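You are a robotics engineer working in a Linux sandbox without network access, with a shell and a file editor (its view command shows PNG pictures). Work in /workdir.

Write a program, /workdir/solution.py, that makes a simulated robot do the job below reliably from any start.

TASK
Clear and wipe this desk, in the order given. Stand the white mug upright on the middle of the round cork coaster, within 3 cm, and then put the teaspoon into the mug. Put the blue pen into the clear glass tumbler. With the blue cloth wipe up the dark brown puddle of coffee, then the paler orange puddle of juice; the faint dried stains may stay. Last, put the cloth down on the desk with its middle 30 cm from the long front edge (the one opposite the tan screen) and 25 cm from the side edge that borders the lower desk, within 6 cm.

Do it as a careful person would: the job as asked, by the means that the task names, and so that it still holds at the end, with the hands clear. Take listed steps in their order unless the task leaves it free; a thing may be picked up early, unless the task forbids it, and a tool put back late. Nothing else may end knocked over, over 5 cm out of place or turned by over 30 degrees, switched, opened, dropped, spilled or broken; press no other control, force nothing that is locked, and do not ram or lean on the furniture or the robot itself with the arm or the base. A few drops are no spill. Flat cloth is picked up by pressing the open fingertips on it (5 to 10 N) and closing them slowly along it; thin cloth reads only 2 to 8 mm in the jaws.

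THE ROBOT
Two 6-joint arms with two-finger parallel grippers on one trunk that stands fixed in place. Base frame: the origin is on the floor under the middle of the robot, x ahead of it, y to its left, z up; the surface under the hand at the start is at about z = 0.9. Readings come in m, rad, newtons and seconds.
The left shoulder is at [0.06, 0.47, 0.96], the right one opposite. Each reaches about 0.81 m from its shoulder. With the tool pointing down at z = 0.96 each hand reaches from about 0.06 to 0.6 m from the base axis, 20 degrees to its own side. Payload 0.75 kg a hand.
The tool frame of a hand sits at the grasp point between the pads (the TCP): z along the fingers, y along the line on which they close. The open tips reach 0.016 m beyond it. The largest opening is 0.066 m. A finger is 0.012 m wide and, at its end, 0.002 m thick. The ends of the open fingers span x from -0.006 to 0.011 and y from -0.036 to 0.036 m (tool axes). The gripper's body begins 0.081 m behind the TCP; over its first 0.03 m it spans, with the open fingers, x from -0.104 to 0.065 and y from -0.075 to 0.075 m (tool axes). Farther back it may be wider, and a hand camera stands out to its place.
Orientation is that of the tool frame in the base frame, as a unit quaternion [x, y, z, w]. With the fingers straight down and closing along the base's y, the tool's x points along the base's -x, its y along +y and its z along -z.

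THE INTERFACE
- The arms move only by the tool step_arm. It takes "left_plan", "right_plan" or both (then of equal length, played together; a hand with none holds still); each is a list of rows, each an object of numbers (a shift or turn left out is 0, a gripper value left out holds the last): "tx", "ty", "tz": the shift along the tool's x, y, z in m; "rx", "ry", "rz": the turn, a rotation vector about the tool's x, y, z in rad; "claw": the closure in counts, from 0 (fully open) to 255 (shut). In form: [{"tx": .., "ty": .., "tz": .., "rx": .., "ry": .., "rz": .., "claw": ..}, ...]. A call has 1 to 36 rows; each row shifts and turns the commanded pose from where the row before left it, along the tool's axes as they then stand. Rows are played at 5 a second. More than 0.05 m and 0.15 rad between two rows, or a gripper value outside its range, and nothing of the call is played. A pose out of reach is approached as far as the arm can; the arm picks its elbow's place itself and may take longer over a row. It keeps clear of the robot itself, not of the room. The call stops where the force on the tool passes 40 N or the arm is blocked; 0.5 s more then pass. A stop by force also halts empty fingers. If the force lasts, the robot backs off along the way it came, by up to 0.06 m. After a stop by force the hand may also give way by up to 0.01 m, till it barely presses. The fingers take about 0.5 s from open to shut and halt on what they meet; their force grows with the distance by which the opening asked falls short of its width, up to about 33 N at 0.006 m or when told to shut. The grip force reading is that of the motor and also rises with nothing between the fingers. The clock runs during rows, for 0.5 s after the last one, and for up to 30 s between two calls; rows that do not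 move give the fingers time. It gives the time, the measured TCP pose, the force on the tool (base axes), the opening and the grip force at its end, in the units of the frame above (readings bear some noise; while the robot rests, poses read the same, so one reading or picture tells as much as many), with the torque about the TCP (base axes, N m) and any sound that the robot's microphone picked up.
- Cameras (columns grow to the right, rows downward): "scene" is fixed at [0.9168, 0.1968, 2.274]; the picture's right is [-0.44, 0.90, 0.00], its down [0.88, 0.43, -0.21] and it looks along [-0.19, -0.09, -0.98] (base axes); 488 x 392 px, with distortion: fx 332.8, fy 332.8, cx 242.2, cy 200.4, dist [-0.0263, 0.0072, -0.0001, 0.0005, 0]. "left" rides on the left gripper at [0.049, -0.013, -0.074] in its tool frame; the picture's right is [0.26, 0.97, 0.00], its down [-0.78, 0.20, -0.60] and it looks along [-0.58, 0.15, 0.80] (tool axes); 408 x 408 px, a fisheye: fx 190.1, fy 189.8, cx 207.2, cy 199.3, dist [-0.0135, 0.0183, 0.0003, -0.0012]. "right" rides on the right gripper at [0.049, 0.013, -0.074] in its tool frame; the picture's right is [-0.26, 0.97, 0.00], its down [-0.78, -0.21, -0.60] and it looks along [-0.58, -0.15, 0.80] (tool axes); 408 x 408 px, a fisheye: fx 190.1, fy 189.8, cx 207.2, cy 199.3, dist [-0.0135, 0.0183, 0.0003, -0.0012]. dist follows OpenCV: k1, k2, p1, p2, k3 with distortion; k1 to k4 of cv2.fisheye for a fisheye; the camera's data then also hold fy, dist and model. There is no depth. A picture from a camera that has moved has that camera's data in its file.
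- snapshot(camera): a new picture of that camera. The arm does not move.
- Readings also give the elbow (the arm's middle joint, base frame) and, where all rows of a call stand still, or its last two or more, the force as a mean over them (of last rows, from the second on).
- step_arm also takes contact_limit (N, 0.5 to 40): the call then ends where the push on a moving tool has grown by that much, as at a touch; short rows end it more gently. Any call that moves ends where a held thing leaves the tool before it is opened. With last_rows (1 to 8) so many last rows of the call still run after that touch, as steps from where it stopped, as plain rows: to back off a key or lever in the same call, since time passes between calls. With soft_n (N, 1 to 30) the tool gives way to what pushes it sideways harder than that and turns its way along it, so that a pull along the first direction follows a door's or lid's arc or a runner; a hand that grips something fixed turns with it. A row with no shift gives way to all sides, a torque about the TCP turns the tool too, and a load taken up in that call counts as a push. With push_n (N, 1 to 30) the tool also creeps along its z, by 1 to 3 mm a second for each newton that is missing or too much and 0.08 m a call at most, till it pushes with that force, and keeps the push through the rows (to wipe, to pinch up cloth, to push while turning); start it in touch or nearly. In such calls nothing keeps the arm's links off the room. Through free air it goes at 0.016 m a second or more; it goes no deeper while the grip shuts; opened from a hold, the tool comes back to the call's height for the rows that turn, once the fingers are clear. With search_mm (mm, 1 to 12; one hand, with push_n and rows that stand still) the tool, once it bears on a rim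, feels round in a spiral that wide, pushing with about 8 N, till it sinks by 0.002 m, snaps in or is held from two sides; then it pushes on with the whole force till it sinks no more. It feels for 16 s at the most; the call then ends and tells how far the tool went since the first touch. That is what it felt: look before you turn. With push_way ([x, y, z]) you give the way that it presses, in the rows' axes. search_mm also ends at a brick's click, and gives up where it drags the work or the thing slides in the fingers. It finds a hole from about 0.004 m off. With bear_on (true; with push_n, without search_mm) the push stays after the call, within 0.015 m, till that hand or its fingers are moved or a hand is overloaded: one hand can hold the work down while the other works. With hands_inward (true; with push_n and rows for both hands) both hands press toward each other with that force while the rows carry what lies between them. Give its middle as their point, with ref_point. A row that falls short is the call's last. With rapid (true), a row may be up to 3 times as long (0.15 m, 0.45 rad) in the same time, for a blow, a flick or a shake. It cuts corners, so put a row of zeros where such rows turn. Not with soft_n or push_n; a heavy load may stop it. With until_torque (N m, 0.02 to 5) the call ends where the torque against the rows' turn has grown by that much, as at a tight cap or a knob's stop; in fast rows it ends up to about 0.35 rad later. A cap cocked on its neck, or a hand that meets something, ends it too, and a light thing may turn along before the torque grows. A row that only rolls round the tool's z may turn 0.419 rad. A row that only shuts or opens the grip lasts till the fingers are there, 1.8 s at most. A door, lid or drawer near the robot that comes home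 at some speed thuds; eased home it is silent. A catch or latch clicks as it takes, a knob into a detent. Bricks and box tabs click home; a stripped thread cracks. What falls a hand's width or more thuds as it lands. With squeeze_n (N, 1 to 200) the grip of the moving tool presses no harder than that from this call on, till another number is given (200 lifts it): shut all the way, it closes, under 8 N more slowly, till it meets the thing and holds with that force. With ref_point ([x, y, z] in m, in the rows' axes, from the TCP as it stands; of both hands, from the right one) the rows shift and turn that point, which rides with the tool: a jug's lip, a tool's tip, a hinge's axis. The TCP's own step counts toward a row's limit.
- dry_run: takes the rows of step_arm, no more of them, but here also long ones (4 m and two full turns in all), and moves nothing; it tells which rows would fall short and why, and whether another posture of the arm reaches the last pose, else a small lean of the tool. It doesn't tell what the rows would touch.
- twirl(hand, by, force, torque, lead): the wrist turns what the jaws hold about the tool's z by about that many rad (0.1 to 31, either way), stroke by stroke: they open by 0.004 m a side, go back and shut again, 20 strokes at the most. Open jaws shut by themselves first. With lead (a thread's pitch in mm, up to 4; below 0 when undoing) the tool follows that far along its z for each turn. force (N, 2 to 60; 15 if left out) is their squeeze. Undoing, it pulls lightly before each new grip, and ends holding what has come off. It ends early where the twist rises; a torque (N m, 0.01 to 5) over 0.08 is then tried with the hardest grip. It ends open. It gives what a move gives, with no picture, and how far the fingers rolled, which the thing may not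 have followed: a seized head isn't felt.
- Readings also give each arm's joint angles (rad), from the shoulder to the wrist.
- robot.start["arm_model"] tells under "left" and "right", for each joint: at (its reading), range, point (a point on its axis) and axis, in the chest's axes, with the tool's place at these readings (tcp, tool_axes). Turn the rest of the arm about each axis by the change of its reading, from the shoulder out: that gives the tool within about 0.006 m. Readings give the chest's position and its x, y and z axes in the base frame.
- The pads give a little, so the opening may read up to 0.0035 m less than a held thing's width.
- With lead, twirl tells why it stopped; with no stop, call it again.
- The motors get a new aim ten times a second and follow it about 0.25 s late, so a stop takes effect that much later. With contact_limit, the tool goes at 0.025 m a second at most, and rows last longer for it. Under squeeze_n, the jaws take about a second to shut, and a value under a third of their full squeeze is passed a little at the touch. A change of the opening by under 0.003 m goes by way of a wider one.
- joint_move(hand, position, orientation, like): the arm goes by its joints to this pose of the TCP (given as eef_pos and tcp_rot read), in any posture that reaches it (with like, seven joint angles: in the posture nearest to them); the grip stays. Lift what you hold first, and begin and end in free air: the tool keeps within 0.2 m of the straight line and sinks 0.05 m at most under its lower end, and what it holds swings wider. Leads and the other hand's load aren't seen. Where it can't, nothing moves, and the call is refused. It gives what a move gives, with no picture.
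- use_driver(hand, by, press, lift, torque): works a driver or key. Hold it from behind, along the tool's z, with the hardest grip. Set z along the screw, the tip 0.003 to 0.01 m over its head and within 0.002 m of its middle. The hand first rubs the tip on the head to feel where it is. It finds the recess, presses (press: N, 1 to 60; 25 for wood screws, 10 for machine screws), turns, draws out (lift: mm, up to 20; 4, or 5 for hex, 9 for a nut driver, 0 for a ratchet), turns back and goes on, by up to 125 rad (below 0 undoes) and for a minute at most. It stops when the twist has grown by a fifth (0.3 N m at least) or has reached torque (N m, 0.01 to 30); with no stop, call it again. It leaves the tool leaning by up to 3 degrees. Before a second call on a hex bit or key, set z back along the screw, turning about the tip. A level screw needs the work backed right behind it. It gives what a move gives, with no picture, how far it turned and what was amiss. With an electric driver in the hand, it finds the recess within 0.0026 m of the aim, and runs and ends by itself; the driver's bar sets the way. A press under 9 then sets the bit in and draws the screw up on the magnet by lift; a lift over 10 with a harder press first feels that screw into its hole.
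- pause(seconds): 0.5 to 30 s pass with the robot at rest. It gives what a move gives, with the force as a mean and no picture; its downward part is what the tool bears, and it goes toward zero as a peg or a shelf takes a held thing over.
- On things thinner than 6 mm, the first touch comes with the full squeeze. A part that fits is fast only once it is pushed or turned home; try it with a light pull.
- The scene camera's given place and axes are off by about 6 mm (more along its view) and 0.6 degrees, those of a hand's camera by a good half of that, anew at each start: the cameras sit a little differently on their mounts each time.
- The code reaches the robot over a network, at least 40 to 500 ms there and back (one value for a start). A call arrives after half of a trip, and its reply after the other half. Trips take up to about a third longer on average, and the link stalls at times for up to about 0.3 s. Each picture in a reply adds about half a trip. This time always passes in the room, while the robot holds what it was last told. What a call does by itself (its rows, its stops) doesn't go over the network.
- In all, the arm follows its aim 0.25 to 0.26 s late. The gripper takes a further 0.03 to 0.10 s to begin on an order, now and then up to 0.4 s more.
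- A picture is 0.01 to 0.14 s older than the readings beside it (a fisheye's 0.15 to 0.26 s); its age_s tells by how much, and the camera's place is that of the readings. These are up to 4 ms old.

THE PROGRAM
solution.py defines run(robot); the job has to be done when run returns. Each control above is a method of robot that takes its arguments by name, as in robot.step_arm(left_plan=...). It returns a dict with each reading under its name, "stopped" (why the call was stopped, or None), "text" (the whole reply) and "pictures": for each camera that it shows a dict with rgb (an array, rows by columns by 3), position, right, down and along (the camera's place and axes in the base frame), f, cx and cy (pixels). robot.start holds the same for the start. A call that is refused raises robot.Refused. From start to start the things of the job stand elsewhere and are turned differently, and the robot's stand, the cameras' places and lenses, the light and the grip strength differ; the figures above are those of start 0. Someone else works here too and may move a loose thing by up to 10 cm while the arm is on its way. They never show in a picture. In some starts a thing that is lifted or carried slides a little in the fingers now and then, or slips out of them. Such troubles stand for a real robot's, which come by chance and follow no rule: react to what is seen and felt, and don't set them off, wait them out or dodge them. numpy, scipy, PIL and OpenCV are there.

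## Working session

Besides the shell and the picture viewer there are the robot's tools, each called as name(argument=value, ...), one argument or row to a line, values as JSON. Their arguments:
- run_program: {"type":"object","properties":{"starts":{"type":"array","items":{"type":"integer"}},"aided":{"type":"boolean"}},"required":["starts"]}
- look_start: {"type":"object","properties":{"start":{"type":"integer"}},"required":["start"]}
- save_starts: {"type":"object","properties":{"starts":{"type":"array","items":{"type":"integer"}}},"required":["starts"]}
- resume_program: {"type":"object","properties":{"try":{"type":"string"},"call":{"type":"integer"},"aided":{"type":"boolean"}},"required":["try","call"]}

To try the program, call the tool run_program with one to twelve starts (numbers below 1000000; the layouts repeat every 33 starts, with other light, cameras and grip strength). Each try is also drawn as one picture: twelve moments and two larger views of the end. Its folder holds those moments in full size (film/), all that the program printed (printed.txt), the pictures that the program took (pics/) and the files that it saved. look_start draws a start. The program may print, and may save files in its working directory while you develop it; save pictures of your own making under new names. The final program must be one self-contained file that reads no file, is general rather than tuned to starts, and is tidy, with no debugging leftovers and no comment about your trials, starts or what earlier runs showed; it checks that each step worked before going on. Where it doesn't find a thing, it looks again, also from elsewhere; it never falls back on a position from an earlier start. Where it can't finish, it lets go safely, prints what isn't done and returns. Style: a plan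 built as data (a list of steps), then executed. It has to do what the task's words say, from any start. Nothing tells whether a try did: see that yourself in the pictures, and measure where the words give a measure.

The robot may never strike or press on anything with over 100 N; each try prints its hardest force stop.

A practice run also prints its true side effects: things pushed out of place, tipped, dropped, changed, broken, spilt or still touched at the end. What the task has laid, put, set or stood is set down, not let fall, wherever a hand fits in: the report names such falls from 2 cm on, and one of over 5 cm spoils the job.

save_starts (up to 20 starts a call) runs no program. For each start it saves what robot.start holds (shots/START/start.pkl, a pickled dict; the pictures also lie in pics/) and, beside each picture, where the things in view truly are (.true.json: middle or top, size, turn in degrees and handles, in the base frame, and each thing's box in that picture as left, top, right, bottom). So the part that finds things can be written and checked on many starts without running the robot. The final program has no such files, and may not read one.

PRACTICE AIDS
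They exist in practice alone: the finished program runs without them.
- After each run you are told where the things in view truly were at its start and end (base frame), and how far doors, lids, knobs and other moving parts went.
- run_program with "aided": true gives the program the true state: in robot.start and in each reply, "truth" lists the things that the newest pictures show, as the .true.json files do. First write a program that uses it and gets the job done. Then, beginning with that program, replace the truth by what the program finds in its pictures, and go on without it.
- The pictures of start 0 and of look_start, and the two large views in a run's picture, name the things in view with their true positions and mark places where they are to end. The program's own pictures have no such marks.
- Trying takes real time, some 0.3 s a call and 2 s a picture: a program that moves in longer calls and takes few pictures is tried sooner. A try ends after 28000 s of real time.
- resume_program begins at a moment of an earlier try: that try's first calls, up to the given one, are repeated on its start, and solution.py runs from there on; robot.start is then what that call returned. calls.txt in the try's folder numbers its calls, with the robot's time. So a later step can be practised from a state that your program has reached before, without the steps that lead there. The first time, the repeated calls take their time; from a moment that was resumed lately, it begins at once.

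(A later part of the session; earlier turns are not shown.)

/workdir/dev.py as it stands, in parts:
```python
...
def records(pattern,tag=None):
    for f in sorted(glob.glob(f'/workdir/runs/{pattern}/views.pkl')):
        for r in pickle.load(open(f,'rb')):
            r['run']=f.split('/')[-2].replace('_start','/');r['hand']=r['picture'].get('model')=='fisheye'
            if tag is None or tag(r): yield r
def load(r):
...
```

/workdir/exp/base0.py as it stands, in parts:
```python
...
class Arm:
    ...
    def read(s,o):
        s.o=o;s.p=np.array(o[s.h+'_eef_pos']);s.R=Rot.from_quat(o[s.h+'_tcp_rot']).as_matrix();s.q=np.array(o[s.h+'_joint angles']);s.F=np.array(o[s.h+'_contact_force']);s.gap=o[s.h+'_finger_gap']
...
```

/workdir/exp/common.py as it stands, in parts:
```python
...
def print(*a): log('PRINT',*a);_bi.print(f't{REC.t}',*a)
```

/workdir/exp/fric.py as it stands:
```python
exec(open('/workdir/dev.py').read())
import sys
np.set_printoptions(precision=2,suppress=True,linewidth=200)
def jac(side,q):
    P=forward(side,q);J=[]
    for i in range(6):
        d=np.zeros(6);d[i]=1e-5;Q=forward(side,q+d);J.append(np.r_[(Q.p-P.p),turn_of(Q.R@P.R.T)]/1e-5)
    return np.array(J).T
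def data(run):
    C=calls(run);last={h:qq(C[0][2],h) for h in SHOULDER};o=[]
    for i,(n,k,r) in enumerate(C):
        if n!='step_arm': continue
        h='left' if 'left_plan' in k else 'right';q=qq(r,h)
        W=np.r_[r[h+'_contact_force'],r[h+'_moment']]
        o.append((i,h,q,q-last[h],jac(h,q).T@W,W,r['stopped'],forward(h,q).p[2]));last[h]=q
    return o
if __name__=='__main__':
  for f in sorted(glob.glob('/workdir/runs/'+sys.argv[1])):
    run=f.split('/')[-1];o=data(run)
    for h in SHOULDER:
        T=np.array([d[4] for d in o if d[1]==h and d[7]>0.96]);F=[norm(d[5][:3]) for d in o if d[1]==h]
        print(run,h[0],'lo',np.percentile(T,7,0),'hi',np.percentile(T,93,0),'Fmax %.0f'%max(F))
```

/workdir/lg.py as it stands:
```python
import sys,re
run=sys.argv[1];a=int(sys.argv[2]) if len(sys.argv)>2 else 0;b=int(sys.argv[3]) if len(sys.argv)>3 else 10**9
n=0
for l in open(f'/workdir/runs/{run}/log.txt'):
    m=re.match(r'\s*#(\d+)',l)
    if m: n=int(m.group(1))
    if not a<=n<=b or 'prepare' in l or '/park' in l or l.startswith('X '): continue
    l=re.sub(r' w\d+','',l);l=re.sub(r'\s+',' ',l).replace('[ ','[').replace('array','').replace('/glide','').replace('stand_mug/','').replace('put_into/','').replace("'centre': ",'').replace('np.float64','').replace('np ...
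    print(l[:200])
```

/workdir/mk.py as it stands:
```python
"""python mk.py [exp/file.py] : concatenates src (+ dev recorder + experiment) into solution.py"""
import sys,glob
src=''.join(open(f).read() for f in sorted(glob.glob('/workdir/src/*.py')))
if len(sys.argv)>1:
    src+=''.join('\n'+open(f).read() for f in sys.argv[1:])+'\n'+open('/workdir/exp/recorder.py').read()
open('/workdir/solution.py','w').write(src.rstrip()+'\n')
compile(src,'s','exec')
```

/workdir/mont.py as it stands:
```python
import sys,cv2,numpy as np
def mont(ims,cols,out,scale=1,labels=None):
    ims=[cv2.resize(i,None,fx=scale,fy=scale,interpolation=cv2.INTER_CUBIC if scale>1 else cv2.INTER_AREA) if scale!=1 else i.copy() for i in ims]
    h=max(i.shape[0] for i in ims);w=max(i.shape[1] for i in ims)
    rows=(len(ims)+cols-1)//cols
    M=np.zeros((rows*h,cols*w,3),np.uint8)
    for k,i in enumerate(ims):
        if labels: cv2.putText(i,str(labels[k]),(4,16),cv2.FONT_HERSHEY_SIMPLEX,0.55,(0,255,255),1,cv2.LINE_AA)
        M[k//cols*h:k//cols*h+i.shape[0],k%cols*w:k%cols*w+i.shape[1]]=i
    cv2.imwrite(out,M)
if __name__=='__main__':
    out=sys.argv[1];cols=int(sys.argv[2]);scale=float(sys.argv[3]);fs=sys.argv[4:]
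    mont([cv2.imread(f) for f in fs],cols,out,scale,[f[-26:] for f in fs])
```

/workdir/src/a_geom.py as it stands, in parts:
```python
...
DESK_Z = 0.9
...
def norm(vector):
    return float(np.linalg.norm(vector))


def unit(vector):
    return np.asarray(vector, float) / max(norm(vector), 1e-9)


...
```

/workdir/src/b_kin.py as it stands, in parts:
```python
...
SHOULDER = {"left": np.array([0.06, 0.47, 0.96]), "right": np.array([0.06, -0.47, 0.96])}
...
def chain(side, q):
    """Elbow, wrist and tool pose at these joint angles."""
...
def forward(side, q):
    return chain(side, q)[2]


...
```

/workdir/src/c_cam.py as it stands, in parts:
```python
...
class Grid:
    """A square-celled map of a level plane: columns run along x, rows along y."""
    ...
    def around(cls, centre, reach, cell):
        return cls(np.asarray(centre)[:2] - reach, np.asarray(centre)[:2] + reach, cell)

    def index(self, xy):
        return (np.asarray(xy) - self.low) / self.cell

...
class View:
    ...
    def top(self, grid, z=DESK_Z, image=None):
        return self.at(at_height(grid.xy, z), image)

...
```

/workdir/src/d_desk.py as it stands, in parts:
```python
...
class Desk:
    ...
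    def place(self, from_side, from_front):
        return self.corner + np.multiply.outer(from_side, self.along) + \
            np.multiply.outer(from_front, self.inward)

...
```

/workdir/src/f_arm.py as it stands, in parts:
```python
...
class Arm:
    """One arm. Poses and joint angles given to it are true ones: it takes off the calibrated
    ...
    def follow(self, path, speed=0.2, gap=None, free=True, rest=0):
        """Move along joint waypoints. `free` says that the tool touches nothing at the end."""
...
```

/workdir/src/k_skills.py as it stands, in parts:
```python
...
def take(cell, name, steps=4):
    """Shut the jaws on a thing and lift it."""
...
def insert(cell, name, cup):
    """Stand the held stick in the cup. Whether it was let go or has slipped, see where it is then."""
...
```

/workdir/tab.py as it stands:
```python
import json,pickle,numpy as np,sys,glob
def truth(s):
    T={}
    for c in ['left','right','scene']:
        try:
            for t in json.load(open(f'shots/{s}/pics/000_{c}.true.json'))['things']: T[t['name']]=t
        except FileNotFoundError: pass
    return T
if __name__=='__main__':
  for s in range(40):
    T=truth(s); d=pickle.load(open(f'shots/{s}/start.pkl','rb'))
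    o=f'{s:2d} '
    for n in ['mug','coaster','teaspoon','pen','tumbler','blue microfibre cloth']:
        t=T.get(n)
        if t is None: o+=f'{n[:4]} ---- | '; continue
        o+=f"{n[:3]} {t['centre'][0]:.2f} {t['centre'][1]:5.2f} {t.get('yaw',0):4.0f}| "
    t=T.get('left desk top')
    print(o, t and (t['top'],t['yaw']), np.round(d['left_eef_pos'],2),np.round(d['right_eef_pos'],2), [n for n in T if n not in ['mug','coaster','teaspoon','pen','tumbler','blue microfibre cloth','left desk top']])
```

View /tmp/hm.png

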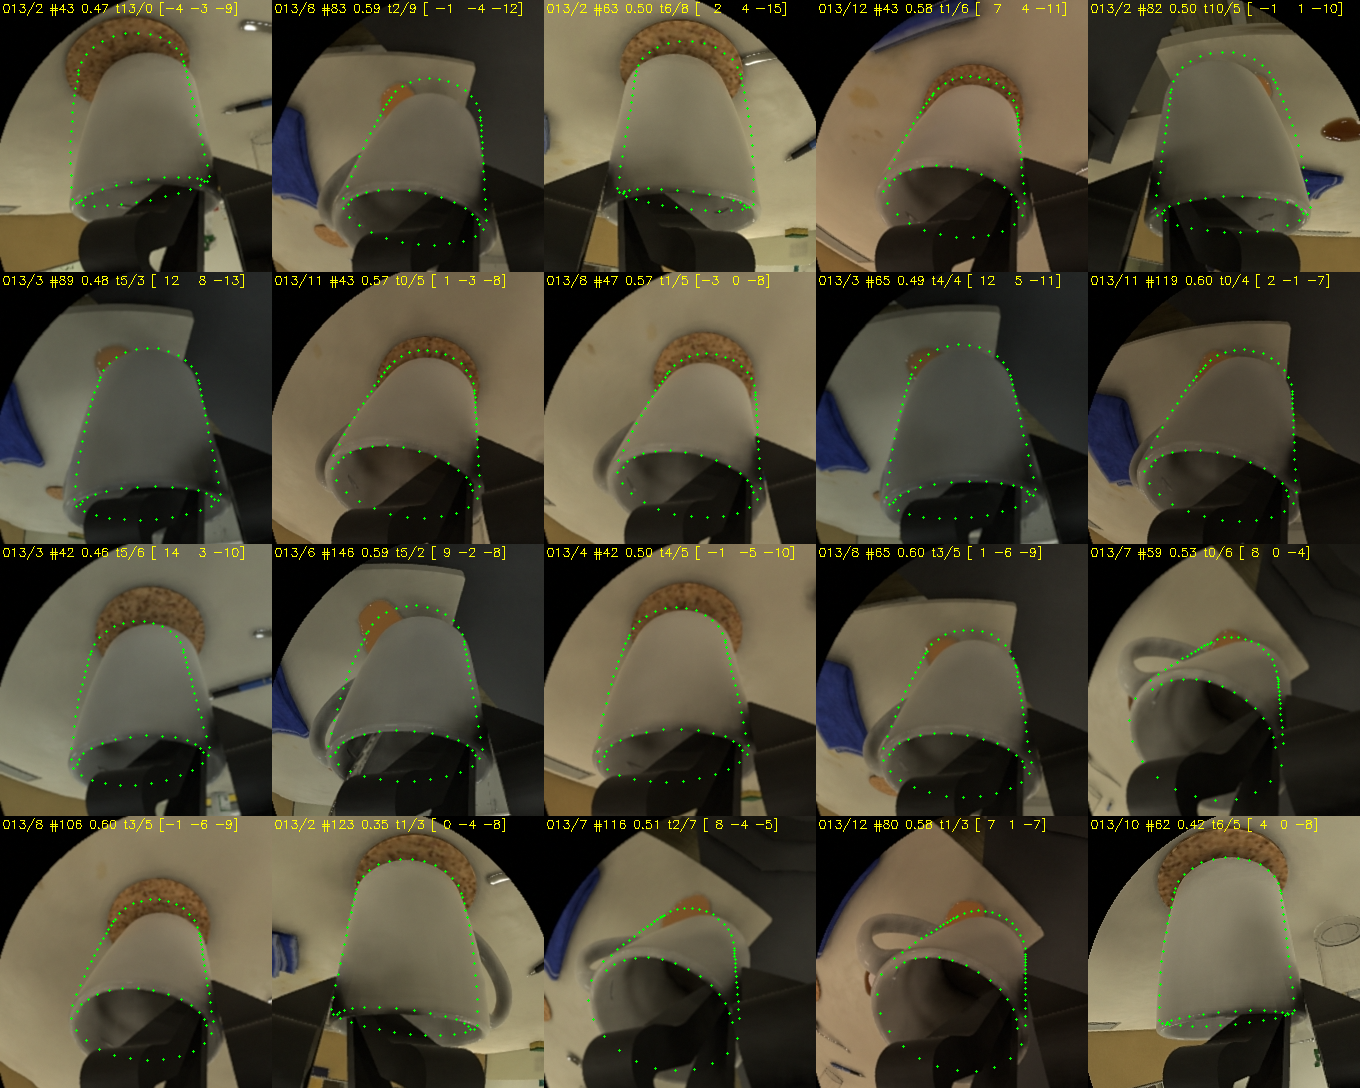

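```bash
cd /workdir && cat > /tmp/t.py <<'EOF'
__name__='x';exec(open('/workdir/exp/fric.py').read())
R=[]
for f in sorted(glob.glob('/workdir/runs/01[3-6]*')):
    run=f.split('/')[-1]
    try: o=data(run)
    except Exception as e: continue
    for i,h,q,dq,tau,W,stop,z in o:
        e,w,t=chain(h,q);u=unit(t.p-SHOULDER[h]);lever=norm(np.cross(e-SHOULDER[h],u))
        J=jac(h,q)
        R.append((lever,q[2],W[:3]@u,norm(W[:3]),bool(stop and 'force' in stop),h=='left',z,q[4],*tau,q[1],norm(t.p-SHOULDER[h]),*dq,*W))
R=np.array(R,float);np.save('/tmp/R.npy',R)
print('q3 bin: n, radial min/p5/p95/max, stops')
for a in np.arange(0.3,1.6,0.1):
    m=(R[:,1]>=a)&(R[:,1]<a+0.1)
    if m.any(): print('%.1f'%a,m.sum(),np.percentile(R[m,2],[0,5,95,100]).round(),int(R[m,4].sum()),' lever',R[m,0].mean().round(2))
print('lever')
for a in np.arange(0.06,0.26,0.02):
    m=(R[:,0]>=a)&(R[:,0]<a+0.02)
    if m.any(): print('%.2f'%a,m.sum(),np.percentile(R[m,2],[0,5,95,100]).round(),int(R[m,4].sum()))
print('moment max',np.percentile(np.abs(R[:,-3:]),[50,95,100],axis=0))
EOF
python /tmp/t.py
```

```text
q3 bin: n, radial min/p5/p95/max, stops
0.3 29 [-30. -28.  21.  30.] 1  lever 0.12
0.4 48 [-38. -35.  35.  36.] 1  lever 0.12
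0.5 72 [-37. -36.  32.  38.] 11  lever 0.13
0.6 68 [-35. -33.  37.  38.] 5  lever 0.15
0.7 163 [-33. -31.  22.  35.] 1  lever 0.17
0.8 296 [-33. -29.  27.  35.] 0  lever 0.18
0.9 323 [-33. -28.  30.  36.] 0  lever 0.19
1.0 423 [-29. -24.  29.  34.] 0  lever 0.2
1.1 337 [-28. -23.  24.  29.] 0  lever 0.22
1.2 229 [-26. -20.  22.  27.] 0  lever 0.23
1.3 121 [-24. -20.  21.  25.] 0  lever 0.23
1.4 272 [-20. -17.  15.  21.] 0  lever 0.25
1.5 302 [-19. -14.  16.  18.] 0  lever 0.25
lever
0.08 4 [-30. -27.  10.  12.] 0
0.10 50 [-38. -34.  30.  36.] 2
0.12 101 [-37. -35.  32.  36.] 13
0.14 139 [-37. -34.  33.  38.] 4
0.16 311 [-34. -31.  27.  37.] 0
0.18 489 [-33. -29.  28.  35.] 0
0.20 536 [-31. -25.  29.  35.] 0
0.22 409 [-27. -23.  24.  29.] 0
0.24 557 [-22. -18.  15.  25.] 0
moment max [[0.22 0.26 0.07]
 [0.46 0.46 0.31]
 [1.22 0.93 0.52]]
```

```bash
cd /workdir && sed -n 119,124p runs/016_start55/calls.txt | cut -c1-150; cat > exp/e8.py <<'EOF'
def run(robot):
    a=Arm.__new__(Arm);a.robot,a.side=robot,'left';a.offsets=np.zeros(6);a.take(robot.start);a.command=forward('left',a.reading)
    a.rising=np.ones(6,bool);a.trim=np.zeros((2,6));a.lead=np.zeros(6);a.weight=0;a.in_step=False;a.aim=a.q
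    q0=a.q.copy();print('q0',q0.round(2))
    def at(e):
        q=q0.copy();q[2]=e;q[1]=q0[1]-0.03-(e-q0[2])/2;q[4]=q0[4]-(e-q0[2])/2;return q
    def go(e,w):
        n=0
        for n in range(5):
            q=at(e);P,Q=forward('left',a.q),forward('left',q)
            path=np.linspace(a.q,q,20)[1:]
            eff=sum(norm(forward('left',x).p-forward('left',y).p) for x,y in zip(path,path[1:]))+1e-4
            try:
                a.follow(path,eff/(abs(a.q[2]-e)/w+0.2));break
            except Setback as s: print('   stop at q3 %.2f'%a.q[2],str(s)[22:40],'F %.0f'%norm(a.force))
        print(f'to {e} at {w} rad/s: stops {n} q3 {a.q[2]:.2f} F {norm(a.force):.0f}')
    for w in (0.04,0.08,0.16,0.32):
        go(0.42,w);go(0.9,w)
    for e in (0.42,0.9,0.42,0.9):
        P=forward('left',at(e))
        r=robot.joint_move(hand='left',position=P.p.tolist(),orientation=Rotation.from_matrix(P.R).as_quat().tolist(),like=np.insert(at(e),2,0).tolist());a.take(r)
        print('joint_move',e,r['stopped'],a.q.round(2),norm(a.force),r['t'])
EOF
python mk.py exp/e8.py
```

```text
119 247.5 s step_arm
120 247.7 s snapshot
121 248.2 s snapshot
122 249.9 s step_arm
123 250.9 s joint_move
124 252.1 s step_arm
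```

resume_program(
  try="016_start55",
  call=119,
)

```text
start 55: the program crashed; ended at 325 s after 50 calls; force stops 21, the hardest at 40 N; side effects: left pen is still touched; picture: runs/017_start55/film.png
truly, at the start (base frame, m): mug middle [0.397, -0.028, 0.947], turned -45.0 degrees; coaster middle [0.573, -0.127, 0.903], turned -98.0 degrees; teaspoon middle [0.453, 0.014, 0.907], turned -45.0 degrees; pen middle [0.5, 0.08, 0.905], turned -72.0 degrees; tumbler middle [0.651, 0.045, 0.946], turned -63.0 degrees; blue microfibre cloth middle [0.372, -0.322, 0.909], its own corners [[0.486, -0.306, 0.903], [0.461, -0.317, 0.925], [0.458, -0.321, 0.928], [0.485, -0.307, 0.901]], 14% lying open; left desk top top [0.891, -0.184, 0.9], turned -135.0 degrees
truly, at the end (base frame, m): mug middle [0.594, -0.134, 0.953], turned -28.0 degrees; coaster middle [0.574, -0.123, 0.903], turned -96.0 degrees; teaspoon middle [0.559, -0.108, 0.979], turned -33.0 degrees; pen middle [0.63, 0.061, 1.064], turned 106.0 degrees; tumbler middle [0.651, 0.045, 0.946], turned -63.0 degrees; blue microfibre cloth middle [0.372, -0.322, 0.909], its own corners [[0.486, -0.306, 0.903], [0.461, -0.317, 0.925], [0.458, -0.321, 0.928], [0.485, -0.307, 0.901]], 14% lying open; left desk top top [0.891, -0.184, 0.9], turned -135.0 degrees
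q0 [0.59 0.71 0.6  0.09 0.73 0.03]
   stop at q3 0.59 stopped in row 9 ( F 5
to 0.42 at 0.04 rad/s: stops 1 q3 0.39 F 32
   stop at q3 0.44 stopped in row 7 ( F 30
   stop at q3 0.46 stopped in row 8 ( F 26
   stop at q3 0.48 stopped in row 8 ( F 4
   stop at q3 0.49 stopped in row 6 ( F 23
   stop at q3 0.51 stopped in row 6 ( F 24
to 0.9 at 0.04 rad/s: stops 4 q3 0.51 F 24
to 0.42 at 0.08 rad/s: stops 0 q3 0.42 F 34
   stop at q3 0.45 stopped in row 5 ( F 31
   stop at q3 0.47 stopped in row 6 ( F 10
   stop at q3 0.49 stopped in row 7 ( F 25
   stop at q3 0.50 stopped in row 5 ( F 14
   stop at q3 0.52 stopped in row 8 ( F 9
to 0.9 at 0.08 rad/s: stops 4 q3 0.52 F 9
to 0.42 at 0.16 rad/s: stops 0 q3 0.42 F 5
   stop at q3 0.47 stopped in row 4 ( F 36
   stop at q3 0.51 stopped in row 5 ( F 20
   stop at q3 0.53 stopped in row 7 ( F 33
   stop at q3 0.55 stopped in row 4 ( F 13
   stop at q3 0.57 stopped in row 4 ( F 7
to 0.9 at 0.16 rad/s: stops 4 q3 0.57 F 7
to 0.42 at 0.32 rad/s: stops 0 q3 0.38 F 21
   stop at q3 0.53 stopped in row 5 ( F 27
   stop at q3 0.56 stopped in row 4 ( F 33
   stop at q3 0.60 stopped in row 5 ( F 37
   stop at q3 0.63 stopped in row 4 ( F 3
   stop at q3 0.66 stopped in row 4 ( F 34
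to 0.9 at 0.32 rad/s: stops 4 q3 0.66 F 34
joint_move 0.42 None [0.59 0.78 0.44 0.09 0.82 0.04] 35.875757831716946 320.5
joint_move 0.9 None [0.58 0.59 0.89 0.09 0.59 0.03] 35.42400316169814 321.9
joint_move 0.42 None [0.59 0.78 0.42 0.09 0.83 0.04] 33.759739335486586 323.4
joint_move 0.9 None [0.58 0.59 0.89 0.09 0.6  0.03] 35.74982517439771 324.9
Traceback (most recent call last):
  File "solution.py", line 2152, in run
    finally: _pk.dump(r.calls,open('calls.pkl','wb'));_pk.dump(VIEWS,open('views.pkl','wb'));log('END',_head());_bi.print('end',_head())
                                                               ^^^^^
NameError: name 'VIEWS' is not defined
```

```bash
cd /workdir && python lg.py 016_start45 88 125 | grep -v "held " | cut -c1-170; cat > exp/wipeshow.py <<'EOF'
exec(open('/workdir/dev.py').read())
import sys
ims=[]
for r in records(sys.argv[1],lambda r:r['tag'].endswith(('wipe/scene_view','wipe/hand_view'))):
    v,D,T=load(r)
    c=D.place(0.13,0.09)
    g=Grid.around(c,0.15,0.001);im,seen=v.top(g,DESK_Z,v.rgb.astype(np.float32));im=np.clip(im*1.25,0,255).astype(np.uint8).copy()
    im[~seen]//=2
    for k,p in r['puddles'].items(): cv2.polylines(im,[g.index(p['outline']).round().astype(np.int32)],True,(0,255,0),1)
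    cv2.putText(im,f"{r['run']} #{r['call']} {'hand' if r['hand'] else 'scene'}",(2,12),0,0.45,(255,255,0),1);ims.append(im[:300,:300])
ims=ims[:20]
while len(ims)%4: ims.append(ims[0]*0)
from PIL import Image
Image.fromarray(np.vstack([np.hstack(ims[i:i+4]) for i in range(0,len(ims),4)])).save('/tmp/hm.png')
EOF
python exp/wipeshow.py '016_start4[589]'
```

```text
 #89 t192.9 insert/bring_to/approach/carry/travel left p [0.604 0.154 1.164] err [1 3 -2] F [-1.9 -0.4 4. ] gap 0.0077 
 GLANCE hand ['tumbler'] {'tumbler': (([3, 4]), 0.51, 0.0)} true [1 -10] 
 #91 t196.0 insert/bring_to/approach/carry/travel left p [0.655 0.14 1.139] err [-1 1 -2] F [-22. 16.4 -9.9] gap 0.0077 
 GLANCE hand ['tumbler'] {'tumbler': (([2, 3]), 0.41, 0.0)} true [1 -10] 
 #93 t199.9 insert/lower left p [0.657 0.14 1.043] err [1 1 -2] F [3.7 -4.6 4.9] gap 0.0077 
 #94 t201.7 insert/lower/touch left p [0.657 0.14 1.034] err [1 1 1] F [3.7 -3.8 7.2] gap 0.0077 
 #95 t202.7 insert/lower/touch left p [0.658 0.139 1.034] err [2 0 3] F [8.4 -7.1 8.4] gap 0.0077 
 #96 t203.7 insert/lower/touch left p [0.658 0.139 1.033] err [2 0 6] F [14.1 -10.7 10.5] gap 0.0077 
 #98 t207.2 insert/let_go left grip (0.03, 4) p [0.657 0.139 1.028] gap 0.0301 
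 #99 t209.4 insert/let_go/withdraw left p [0.614 0.151 1.064] err [1 1 -6] F [17.3 -12.9 -1.3] gap 0.0301 
 #100 t211.4 insert/let_go/withdraw left p [0.587 0.157 1.106] err [0 0 -1] F [14.1 -10. -0.7] gap 0.0301 
MAP mug [6 9](0.42) coaster [3 11](0.25) spoon -- pen -- tumbler [-1 9](0.76) cloth [6 4](1.00) coffee @[0.189 0.109] juice @[0.059 0.059] 
 CHANGE 1019 
PLAN cloth insert right cost 0.78 tilt 0 [0.45 0.07 1.94 0. 1.13 -0.17] -> [0.18 0.32 1.67 0.54 1.03 -0.08] cpu 0.2 
 #103 t219.7 wipe/hold_cloth/reach_for/travel right p [0.379 -0.319 1. ] err [1 -1 2] F [1.4 -0.9 5.5] gap 0.0657 
 GLANCE hand ['cloth'] {'cloth': (([5, 5]), 1.0, (0.61))} true [-6 -4] 
 #105 t222.7 wipe/hold_cloth/lower right p [0.377 -0.317 0.942] err [-1 2 2] F [3.3 0.3 7. ] gap 0.0657 
 #106 t224.5 wipe/hold_cloth/lower/touch right p [0.378 -0.316 0.929] err [0 3 1] F [1.9 0.1 9.6] gap 0.0658 
 #107 t225.6 wipe/hold_cloth/lower/touch right p [0.379 -0.315 0.928] err [0 3 3] F [2.1 1. 11.7] gap 0.0659 
 #108 t226.6 wipe/hold_cloth/lower/touch right p [0.379 -0.315 0.927] err [1 3 5] F [2.1 1.1 15.8] gap 0.0659 
 #109 t230.2 wipe/hold_cloth/take right grip (0.0, 10) p [0.38 -0.316 0.926] gap 0.0184 
 #110 t233.0 wipe/hold_cloth/take right p [0.379 -0.318 0.996] err [1 1 -2] F [0.9 0.7 -9.6] gap 0.0147 
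 #111 t240.1 wipe/carry right p [0.366 -0.134 0.995] err [-1 2 -3] F [-12.7 -14.7 -6.3] gap 0.0147 
 #112 t242.5 wipe/lower right p [0.368 -0.135 0.943] err [2 1 3] F [1.4 3.7 7.6] gap 0.0147 
 #113 t244.3 wipe/lower/touch right p [0.368 -0.136 0.933] err [1 0 5] F [3.3 5. 12.2] gap 0.0146 
 #114 t245.3 wipe/lower/touch right p [0.368 -0.135 0.932] err [2 1 7] F [4.1 3.5 17.2] gap 0.0146 
 #115 t252.6 wipe/slide right p [0.354 -0.144 0.931] err [-1 2 6] F [-13.3 -12.7 3.4] gap 0.0146 
 #116 t254.6 wipe right p [0.357 -0.146 0.996] err [2 0 -2] F [-1.3 0.2 -9.1] gap 0.0147 
 DRY False 
 #119 t256.9 wipe/carry right p [0.368 -0.136 0.996] err [1 0 -2] F [-13.5 -13.3 -7. ] gap 0.0147 
 #120 t259.3 wipe/lower right p [0.369 -0.136 0.942] err [2 0 2] F [2.8 2.1 6.6] gap 0.0147 
 #121 t261.1 wipe/lower/touch right p [0.368 -0.137 0.932] err [2 -1 4] F [4.6 3.4 12.9] gap 0.0146 
 #122 t268.4 wipe/slide right p [0.353 -0.146 0.931] err [-2 0 3] F [-13.6 -11.9 0.9] gap 0.0147 
 #123 t270.4 wipe right p [0.354 -0.146 0.998] err [-1 -1 0] F [-0.5 0.2 -10.6] gap 0.0147 
 DRY False 
```

View /tmp/hm.png

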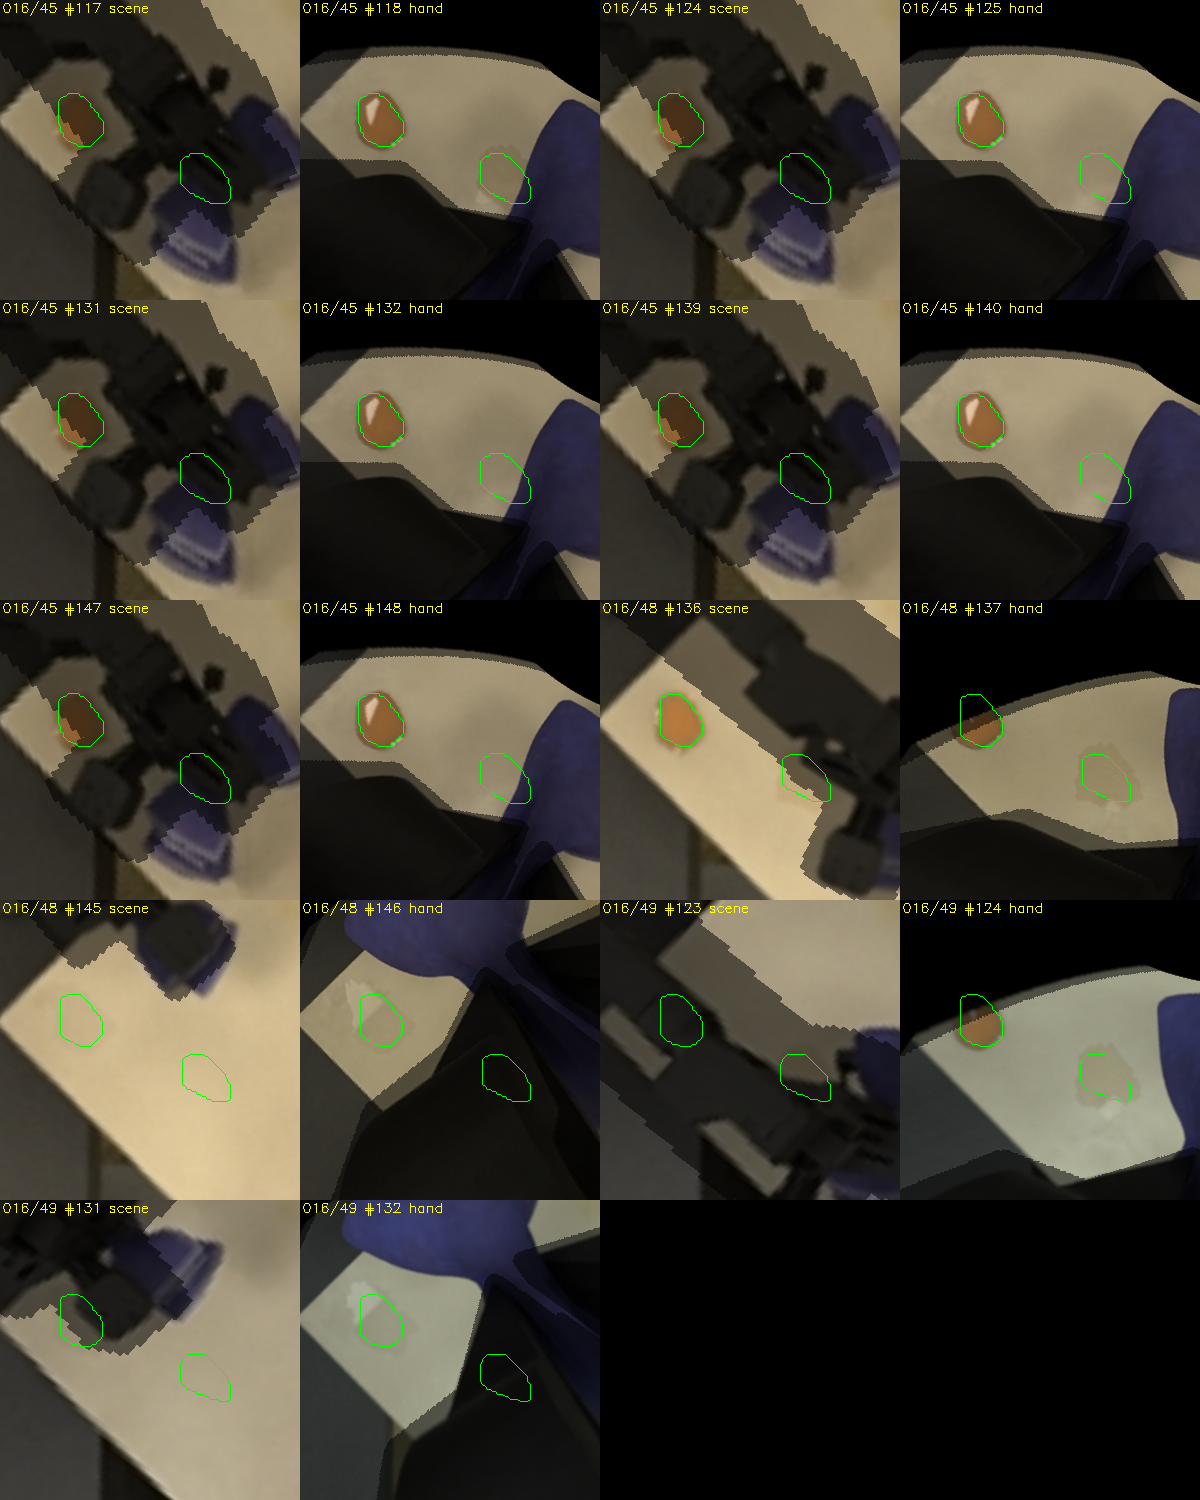

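```bash
cd /workdir && python lg.py 016_start73 118 190 | grep -v "held \|touch" | cut -c1-150; ls runs/016_start73; python lg.py 016_start49 84 100 | grep -v "held " | cut -c1-170
```

```text
 #120 t229.4 insert/let_go left grip (0.03, 4) p [0.636 0.051 1.032] gap 0.0298 
 #121 t231.4 insert/let_go/withdraw left p [0.6 0.075 1.073] err [0 -3 0] F [19. -14.4 2.9] gap 0.0298 
 #122 t233.2 insert/let_go/withdraw left p [0.579 0.092 1.118] err [1 1 2] F [17.9 -11.4 1.6] gap 0.0298 
MAP mug [-5 -2](0.33) coaster [-1 4](1.09) spoon -- pen -- tumbler [-2 2](0.70) cloth [-5 -1](1.00) coffee @[0.183 0.109] juice @[0.06 0.059] 
 CHANGE 762 
PLAN cloth insert right cost 0.73 tilt 0 [0.24 -0.04 2.07 0. 1.11 -0.35] -> [0.08 0.15 1.93 0.51 0.79 0.12] cpu 0.5 
 #125 t241.2 wipe/hold_cloth/reach_for/travel right p [0.367 -0.394 1. ] err [0 0 2] F [1.1 -1.4 7.3] gap 0.0657 
 GLANCE hand ['cloth'] {'cloth': (([9, 5]), 1.0, (0.6))} true [5 1] 
 #127 t243.9 wipe/hold_cloth/lower right p [0.367 -0.392 0.941] err [0 2 1] F [1.5 0.4 7.5] gap 0.0657 
 #132 t252.2 come_to_rest/recover/let_go right grip (0.066, 4) p [0.369 -0.391 0.927] gap 0.0655 
 #134 t255.0 come_to_rest/recover/let_go/withdraw right p [0.37 -0.391 0.997] err [1 1 0] F [0.5 -1.3 -9.7] gap 0.0658 
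 #135 t257.0 come_to_rest/recover/let_go/withdraw right p [0.37 -0.39 1.058] err [0 1 1] F [1.6 -0.2 -8.8] gap 0.0658 
MAP mug [-5 -2](0.33) coaster [-1 4](1.10) spoon -- pen -- tumbler [-2 2](0.70) cloth [-18 -8](1.00) coffee @[0.183 0.109] juice @[0.06 0.059] 
PLAN cloth insert right cost 0.73 tilt 0 [0.23 -0.08 2.12 0. 1.1 -0.41] -> [0.08 0.15 1.93 0.51 0.79 0.12] cpu 0.5 
 #138 t263.3 wipe/hold_cloth/reach_for/travel right p [0.357 -0.399 0.998] err [1 1 0] F [1.8 0. 6.3] gap 0.0658 
 GLANCE hand ['cloth'] {'cloth': (([15, 12]), 1.0, (0.66))} true [18 8] 
 #140 t265.8 wipe/hold_cloth/lower right p [0.355 -0.398 0.94 ] err [-1 2 0] F [1.1 0.8 6.4] gap 0.0658 
 #145 t274.2 come_to_rest/recover/let_go right grip (0.066, 4) p [0.358 -0.398 0.926] gap 0.0653 
 #147 t277.0 come_to_rest/recover/let_go/withdraw right p [0.356 -0.399 0.994] err [-1 0 -2] F [0.7 0.3 -9.7] gap 0.0657 
 #148 t279.0 come_to_rest/recover/let_go/withdraw right p [0.356 -0.398 1.054] err [0 0 0] F [-0.6 -0.8 -9.6] gap 0.0657 
MAP mug [-5 -2](0.33) coaster [-1 4](1.10) spoon -- pen -- tumbler [-2 2](0.69) cloth [-17 -8](1.00) coffee @[0.183 0.109] juice @[0.06 0.059] 
PLAN cloth insert right cost 0.73 tilt 0 [0.23 -0.07 2.11 0. 1.1 -0.43] -> [0.08 0.15 1.93 0.51 0.79 0.12] cpu 0.5 
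 #151 t285.6 wipe/hold_cloth/reach_for/travel right p [0.36 -0.4 0.998] err [2 -1 0] F [2.3 -1.4 7.2] gap 0.0657 
 GLANCE hand ['cloth'] {'cloth': (([14, 12]), 1.0, (0.67))} true [17 8] 
 #153 t288.1 wipe/hold_cloth/lower right p [0.357 -0.4 0.94 ] err [-1 -1 0] F [0.9 0.1 7.2] gap 0.0657 
 #157 t294.9 wipe/hold_cloth/take right grip (0.0, 10) p [0.358 -0.399 0.925] gap 0.0149 
 #158 t297.5 wipe/hold_cloth/take right p [0.358 -0.4 0.996] err [0 0 -2] F [0.8 0.5 -10. ] gap 0.0143 
 #159 t303.0 wipe/carry right p [0.366 -0.235 0.997] err [2 -1 -1] F [-12. -9.1 -6.5] gap 0.0142 
 #160 t305.2 wipe/lower right p [0.364 -0.236 0.939] err [0 -1 -1] F [-1. -0.5 6.1] gap 0.0142 
 #165 t316.2 wipe/slide right p [0.348 -0.236 0.926] err [-3 4 7] F [-15.6 -8.3 9.1] gap 0.0145 
 #166 t318.0 wipe right p [0.349 -0.239 0.996] err [-1 1 -2] F [0.3 0.7 -11.5] gap 0.0146 
 #167 t319.8 wipe right p [0.411 -0.218 1.028] err [-1 -1 0] F [-15.3 -9.1 -7.3] gap 0.0146 
 DRY True 
 #170 t325.0 wipe/carry right p [0.23 -0.35 0.998] err [-1 1 0] F [10.7 8.2 2.8] gap 0.0141 
 #171 t327.2 wipe/lower right p [0.231 -0.352 0.94 ] err [0 -1 0] F [-0.7 1.8 7.6] gap 0.0141 
 #174 t336.6 wipe/slide right p [0.22 -0.338 0.929] err [0 3 4] F [-11.6 -4.3 2.7] gap 0.0141 
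 #175 t338.4 wipe right p [0.22 -0.342 0.998] err [1 -1 0] F [1.7 2.1 -9.9] gap 0.0141 
 #176 t340.2 wipe right p [0.268 -0.384 1.029] err [-1 0 1] F [-10. -2.1 -9.5] gap 0.0141 
 DRY True 
 #179 t346.3 lay_cloth/carry right p [0.462 -0.391 0.987] err [0 0 -1] F [-13.6 0.8 -2.4] gap 0.014 
 #180 t348.5 lay_cloth right p [0.48 -0.363 0.933] err [-1 2 1] F [1.3 -1.3 10.3] gap 0.0138 
 #181 t351.1 lay_cloth/let_go right grip (0.055, 4) p [0.481 -0.359 0.938] gap 0.0537 
 #182 t353.2 lay_cloth/let_go/withdraw right p [0.467 -0.379 0.997] err [1 0 0] F [0.5 0.4 -10.7] gap 0.0547 
 #183 t355.2 lay_cloth/let_go/withdraw right p [0.458 -0.39 1.053] err [-1 0 0] F [0.9 1. -9.4] gap 0.0547 
MAP mug [-2 2](0.48) coaster [-1 4](0.80) spoon -- pen -- tumbler [-2 2](0.69) cloth [-12 -6](1.00) coffee -- juice -- 
PRINT The desk is cleared and wiped. 
END #185 t357.8 
calls.pkl
calls.txt
film
film.png
log.txt
pics
printed.txt
solution.py
views.pkl
 #84 t169.2 take left grip (0.0, 4) p [0.493 0.131 0.917] gap 0.0078 
 #85 t171.9 take left p [0.483 0.127 0.985] err [1 -1 -2] F [-0.9 2.5 -9.8] gap 0.0078 
 #86 t179.4 insert/bring_to/approach/carry/travel left p [0.626 0.243 1.143] err [2 1 0] F [-24.8 2.1 -7.3] gap 0.0078 
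 GLANCE hand ['tumbler'] {} true [5 -2] 
 GLANCE scene ['tumbler'] {'tumbler': (([0, 1]), 0.72, 0.0)} true [5 -2] 
 #89 t182.8 insert/bring_to/approach/carry/travel left p [0.639 0.185 1.127] err [0 0 -3] F [-27.8 6.1 -7.2] gap 0.0078 
 GLANCE hand ['tumbler'] {} true [5 -2] 
 GLANCE scene ['tumbler'] {'tumbler': (([0, 0]), 0.72, 0.0)} true [5 -2] 
 #92 t186.8 insert/lower left p [0.64 0.183 1.038] err [1 -2 2] F [9. -0.7 6.1] gap 0.0078 
 #93 t188.5 insert/lower/touch left p [0.64 0.182 1.037] err [0 -2 13] F [18. -2. 12.5] gap 0.0077 
PRINT While trying to put the pen into the tumbler: the left arm stopped: out of reach 
 #97 t195.0 come_to_rest/recover/withdraw left p [0.637 0.183 1.145] err [-2 1 6] F [-11. 0.3 -8.5] gap 0.0128 
 #98 t202.7 come_to_rest/recover/set_down/carry/travel left p [0.479 0.131 0.987] err [-3 2 0] F [3.9 -3.1 5.7] gap 0.0128 
 #99 t205.0 come_to_rest/recover/set_down/lower left p [0.487 0.125 0.93 ] err [1 0 0] F [3.4 -2.5 5.4] gap 0.0128 
 #100 t206.7 come_to_rest/recover/set_down/lower/touch left p [0.487 0.125 0.917] err [0 0 0] F [-0.4 1.1 6.7] gap 0.0128 
```

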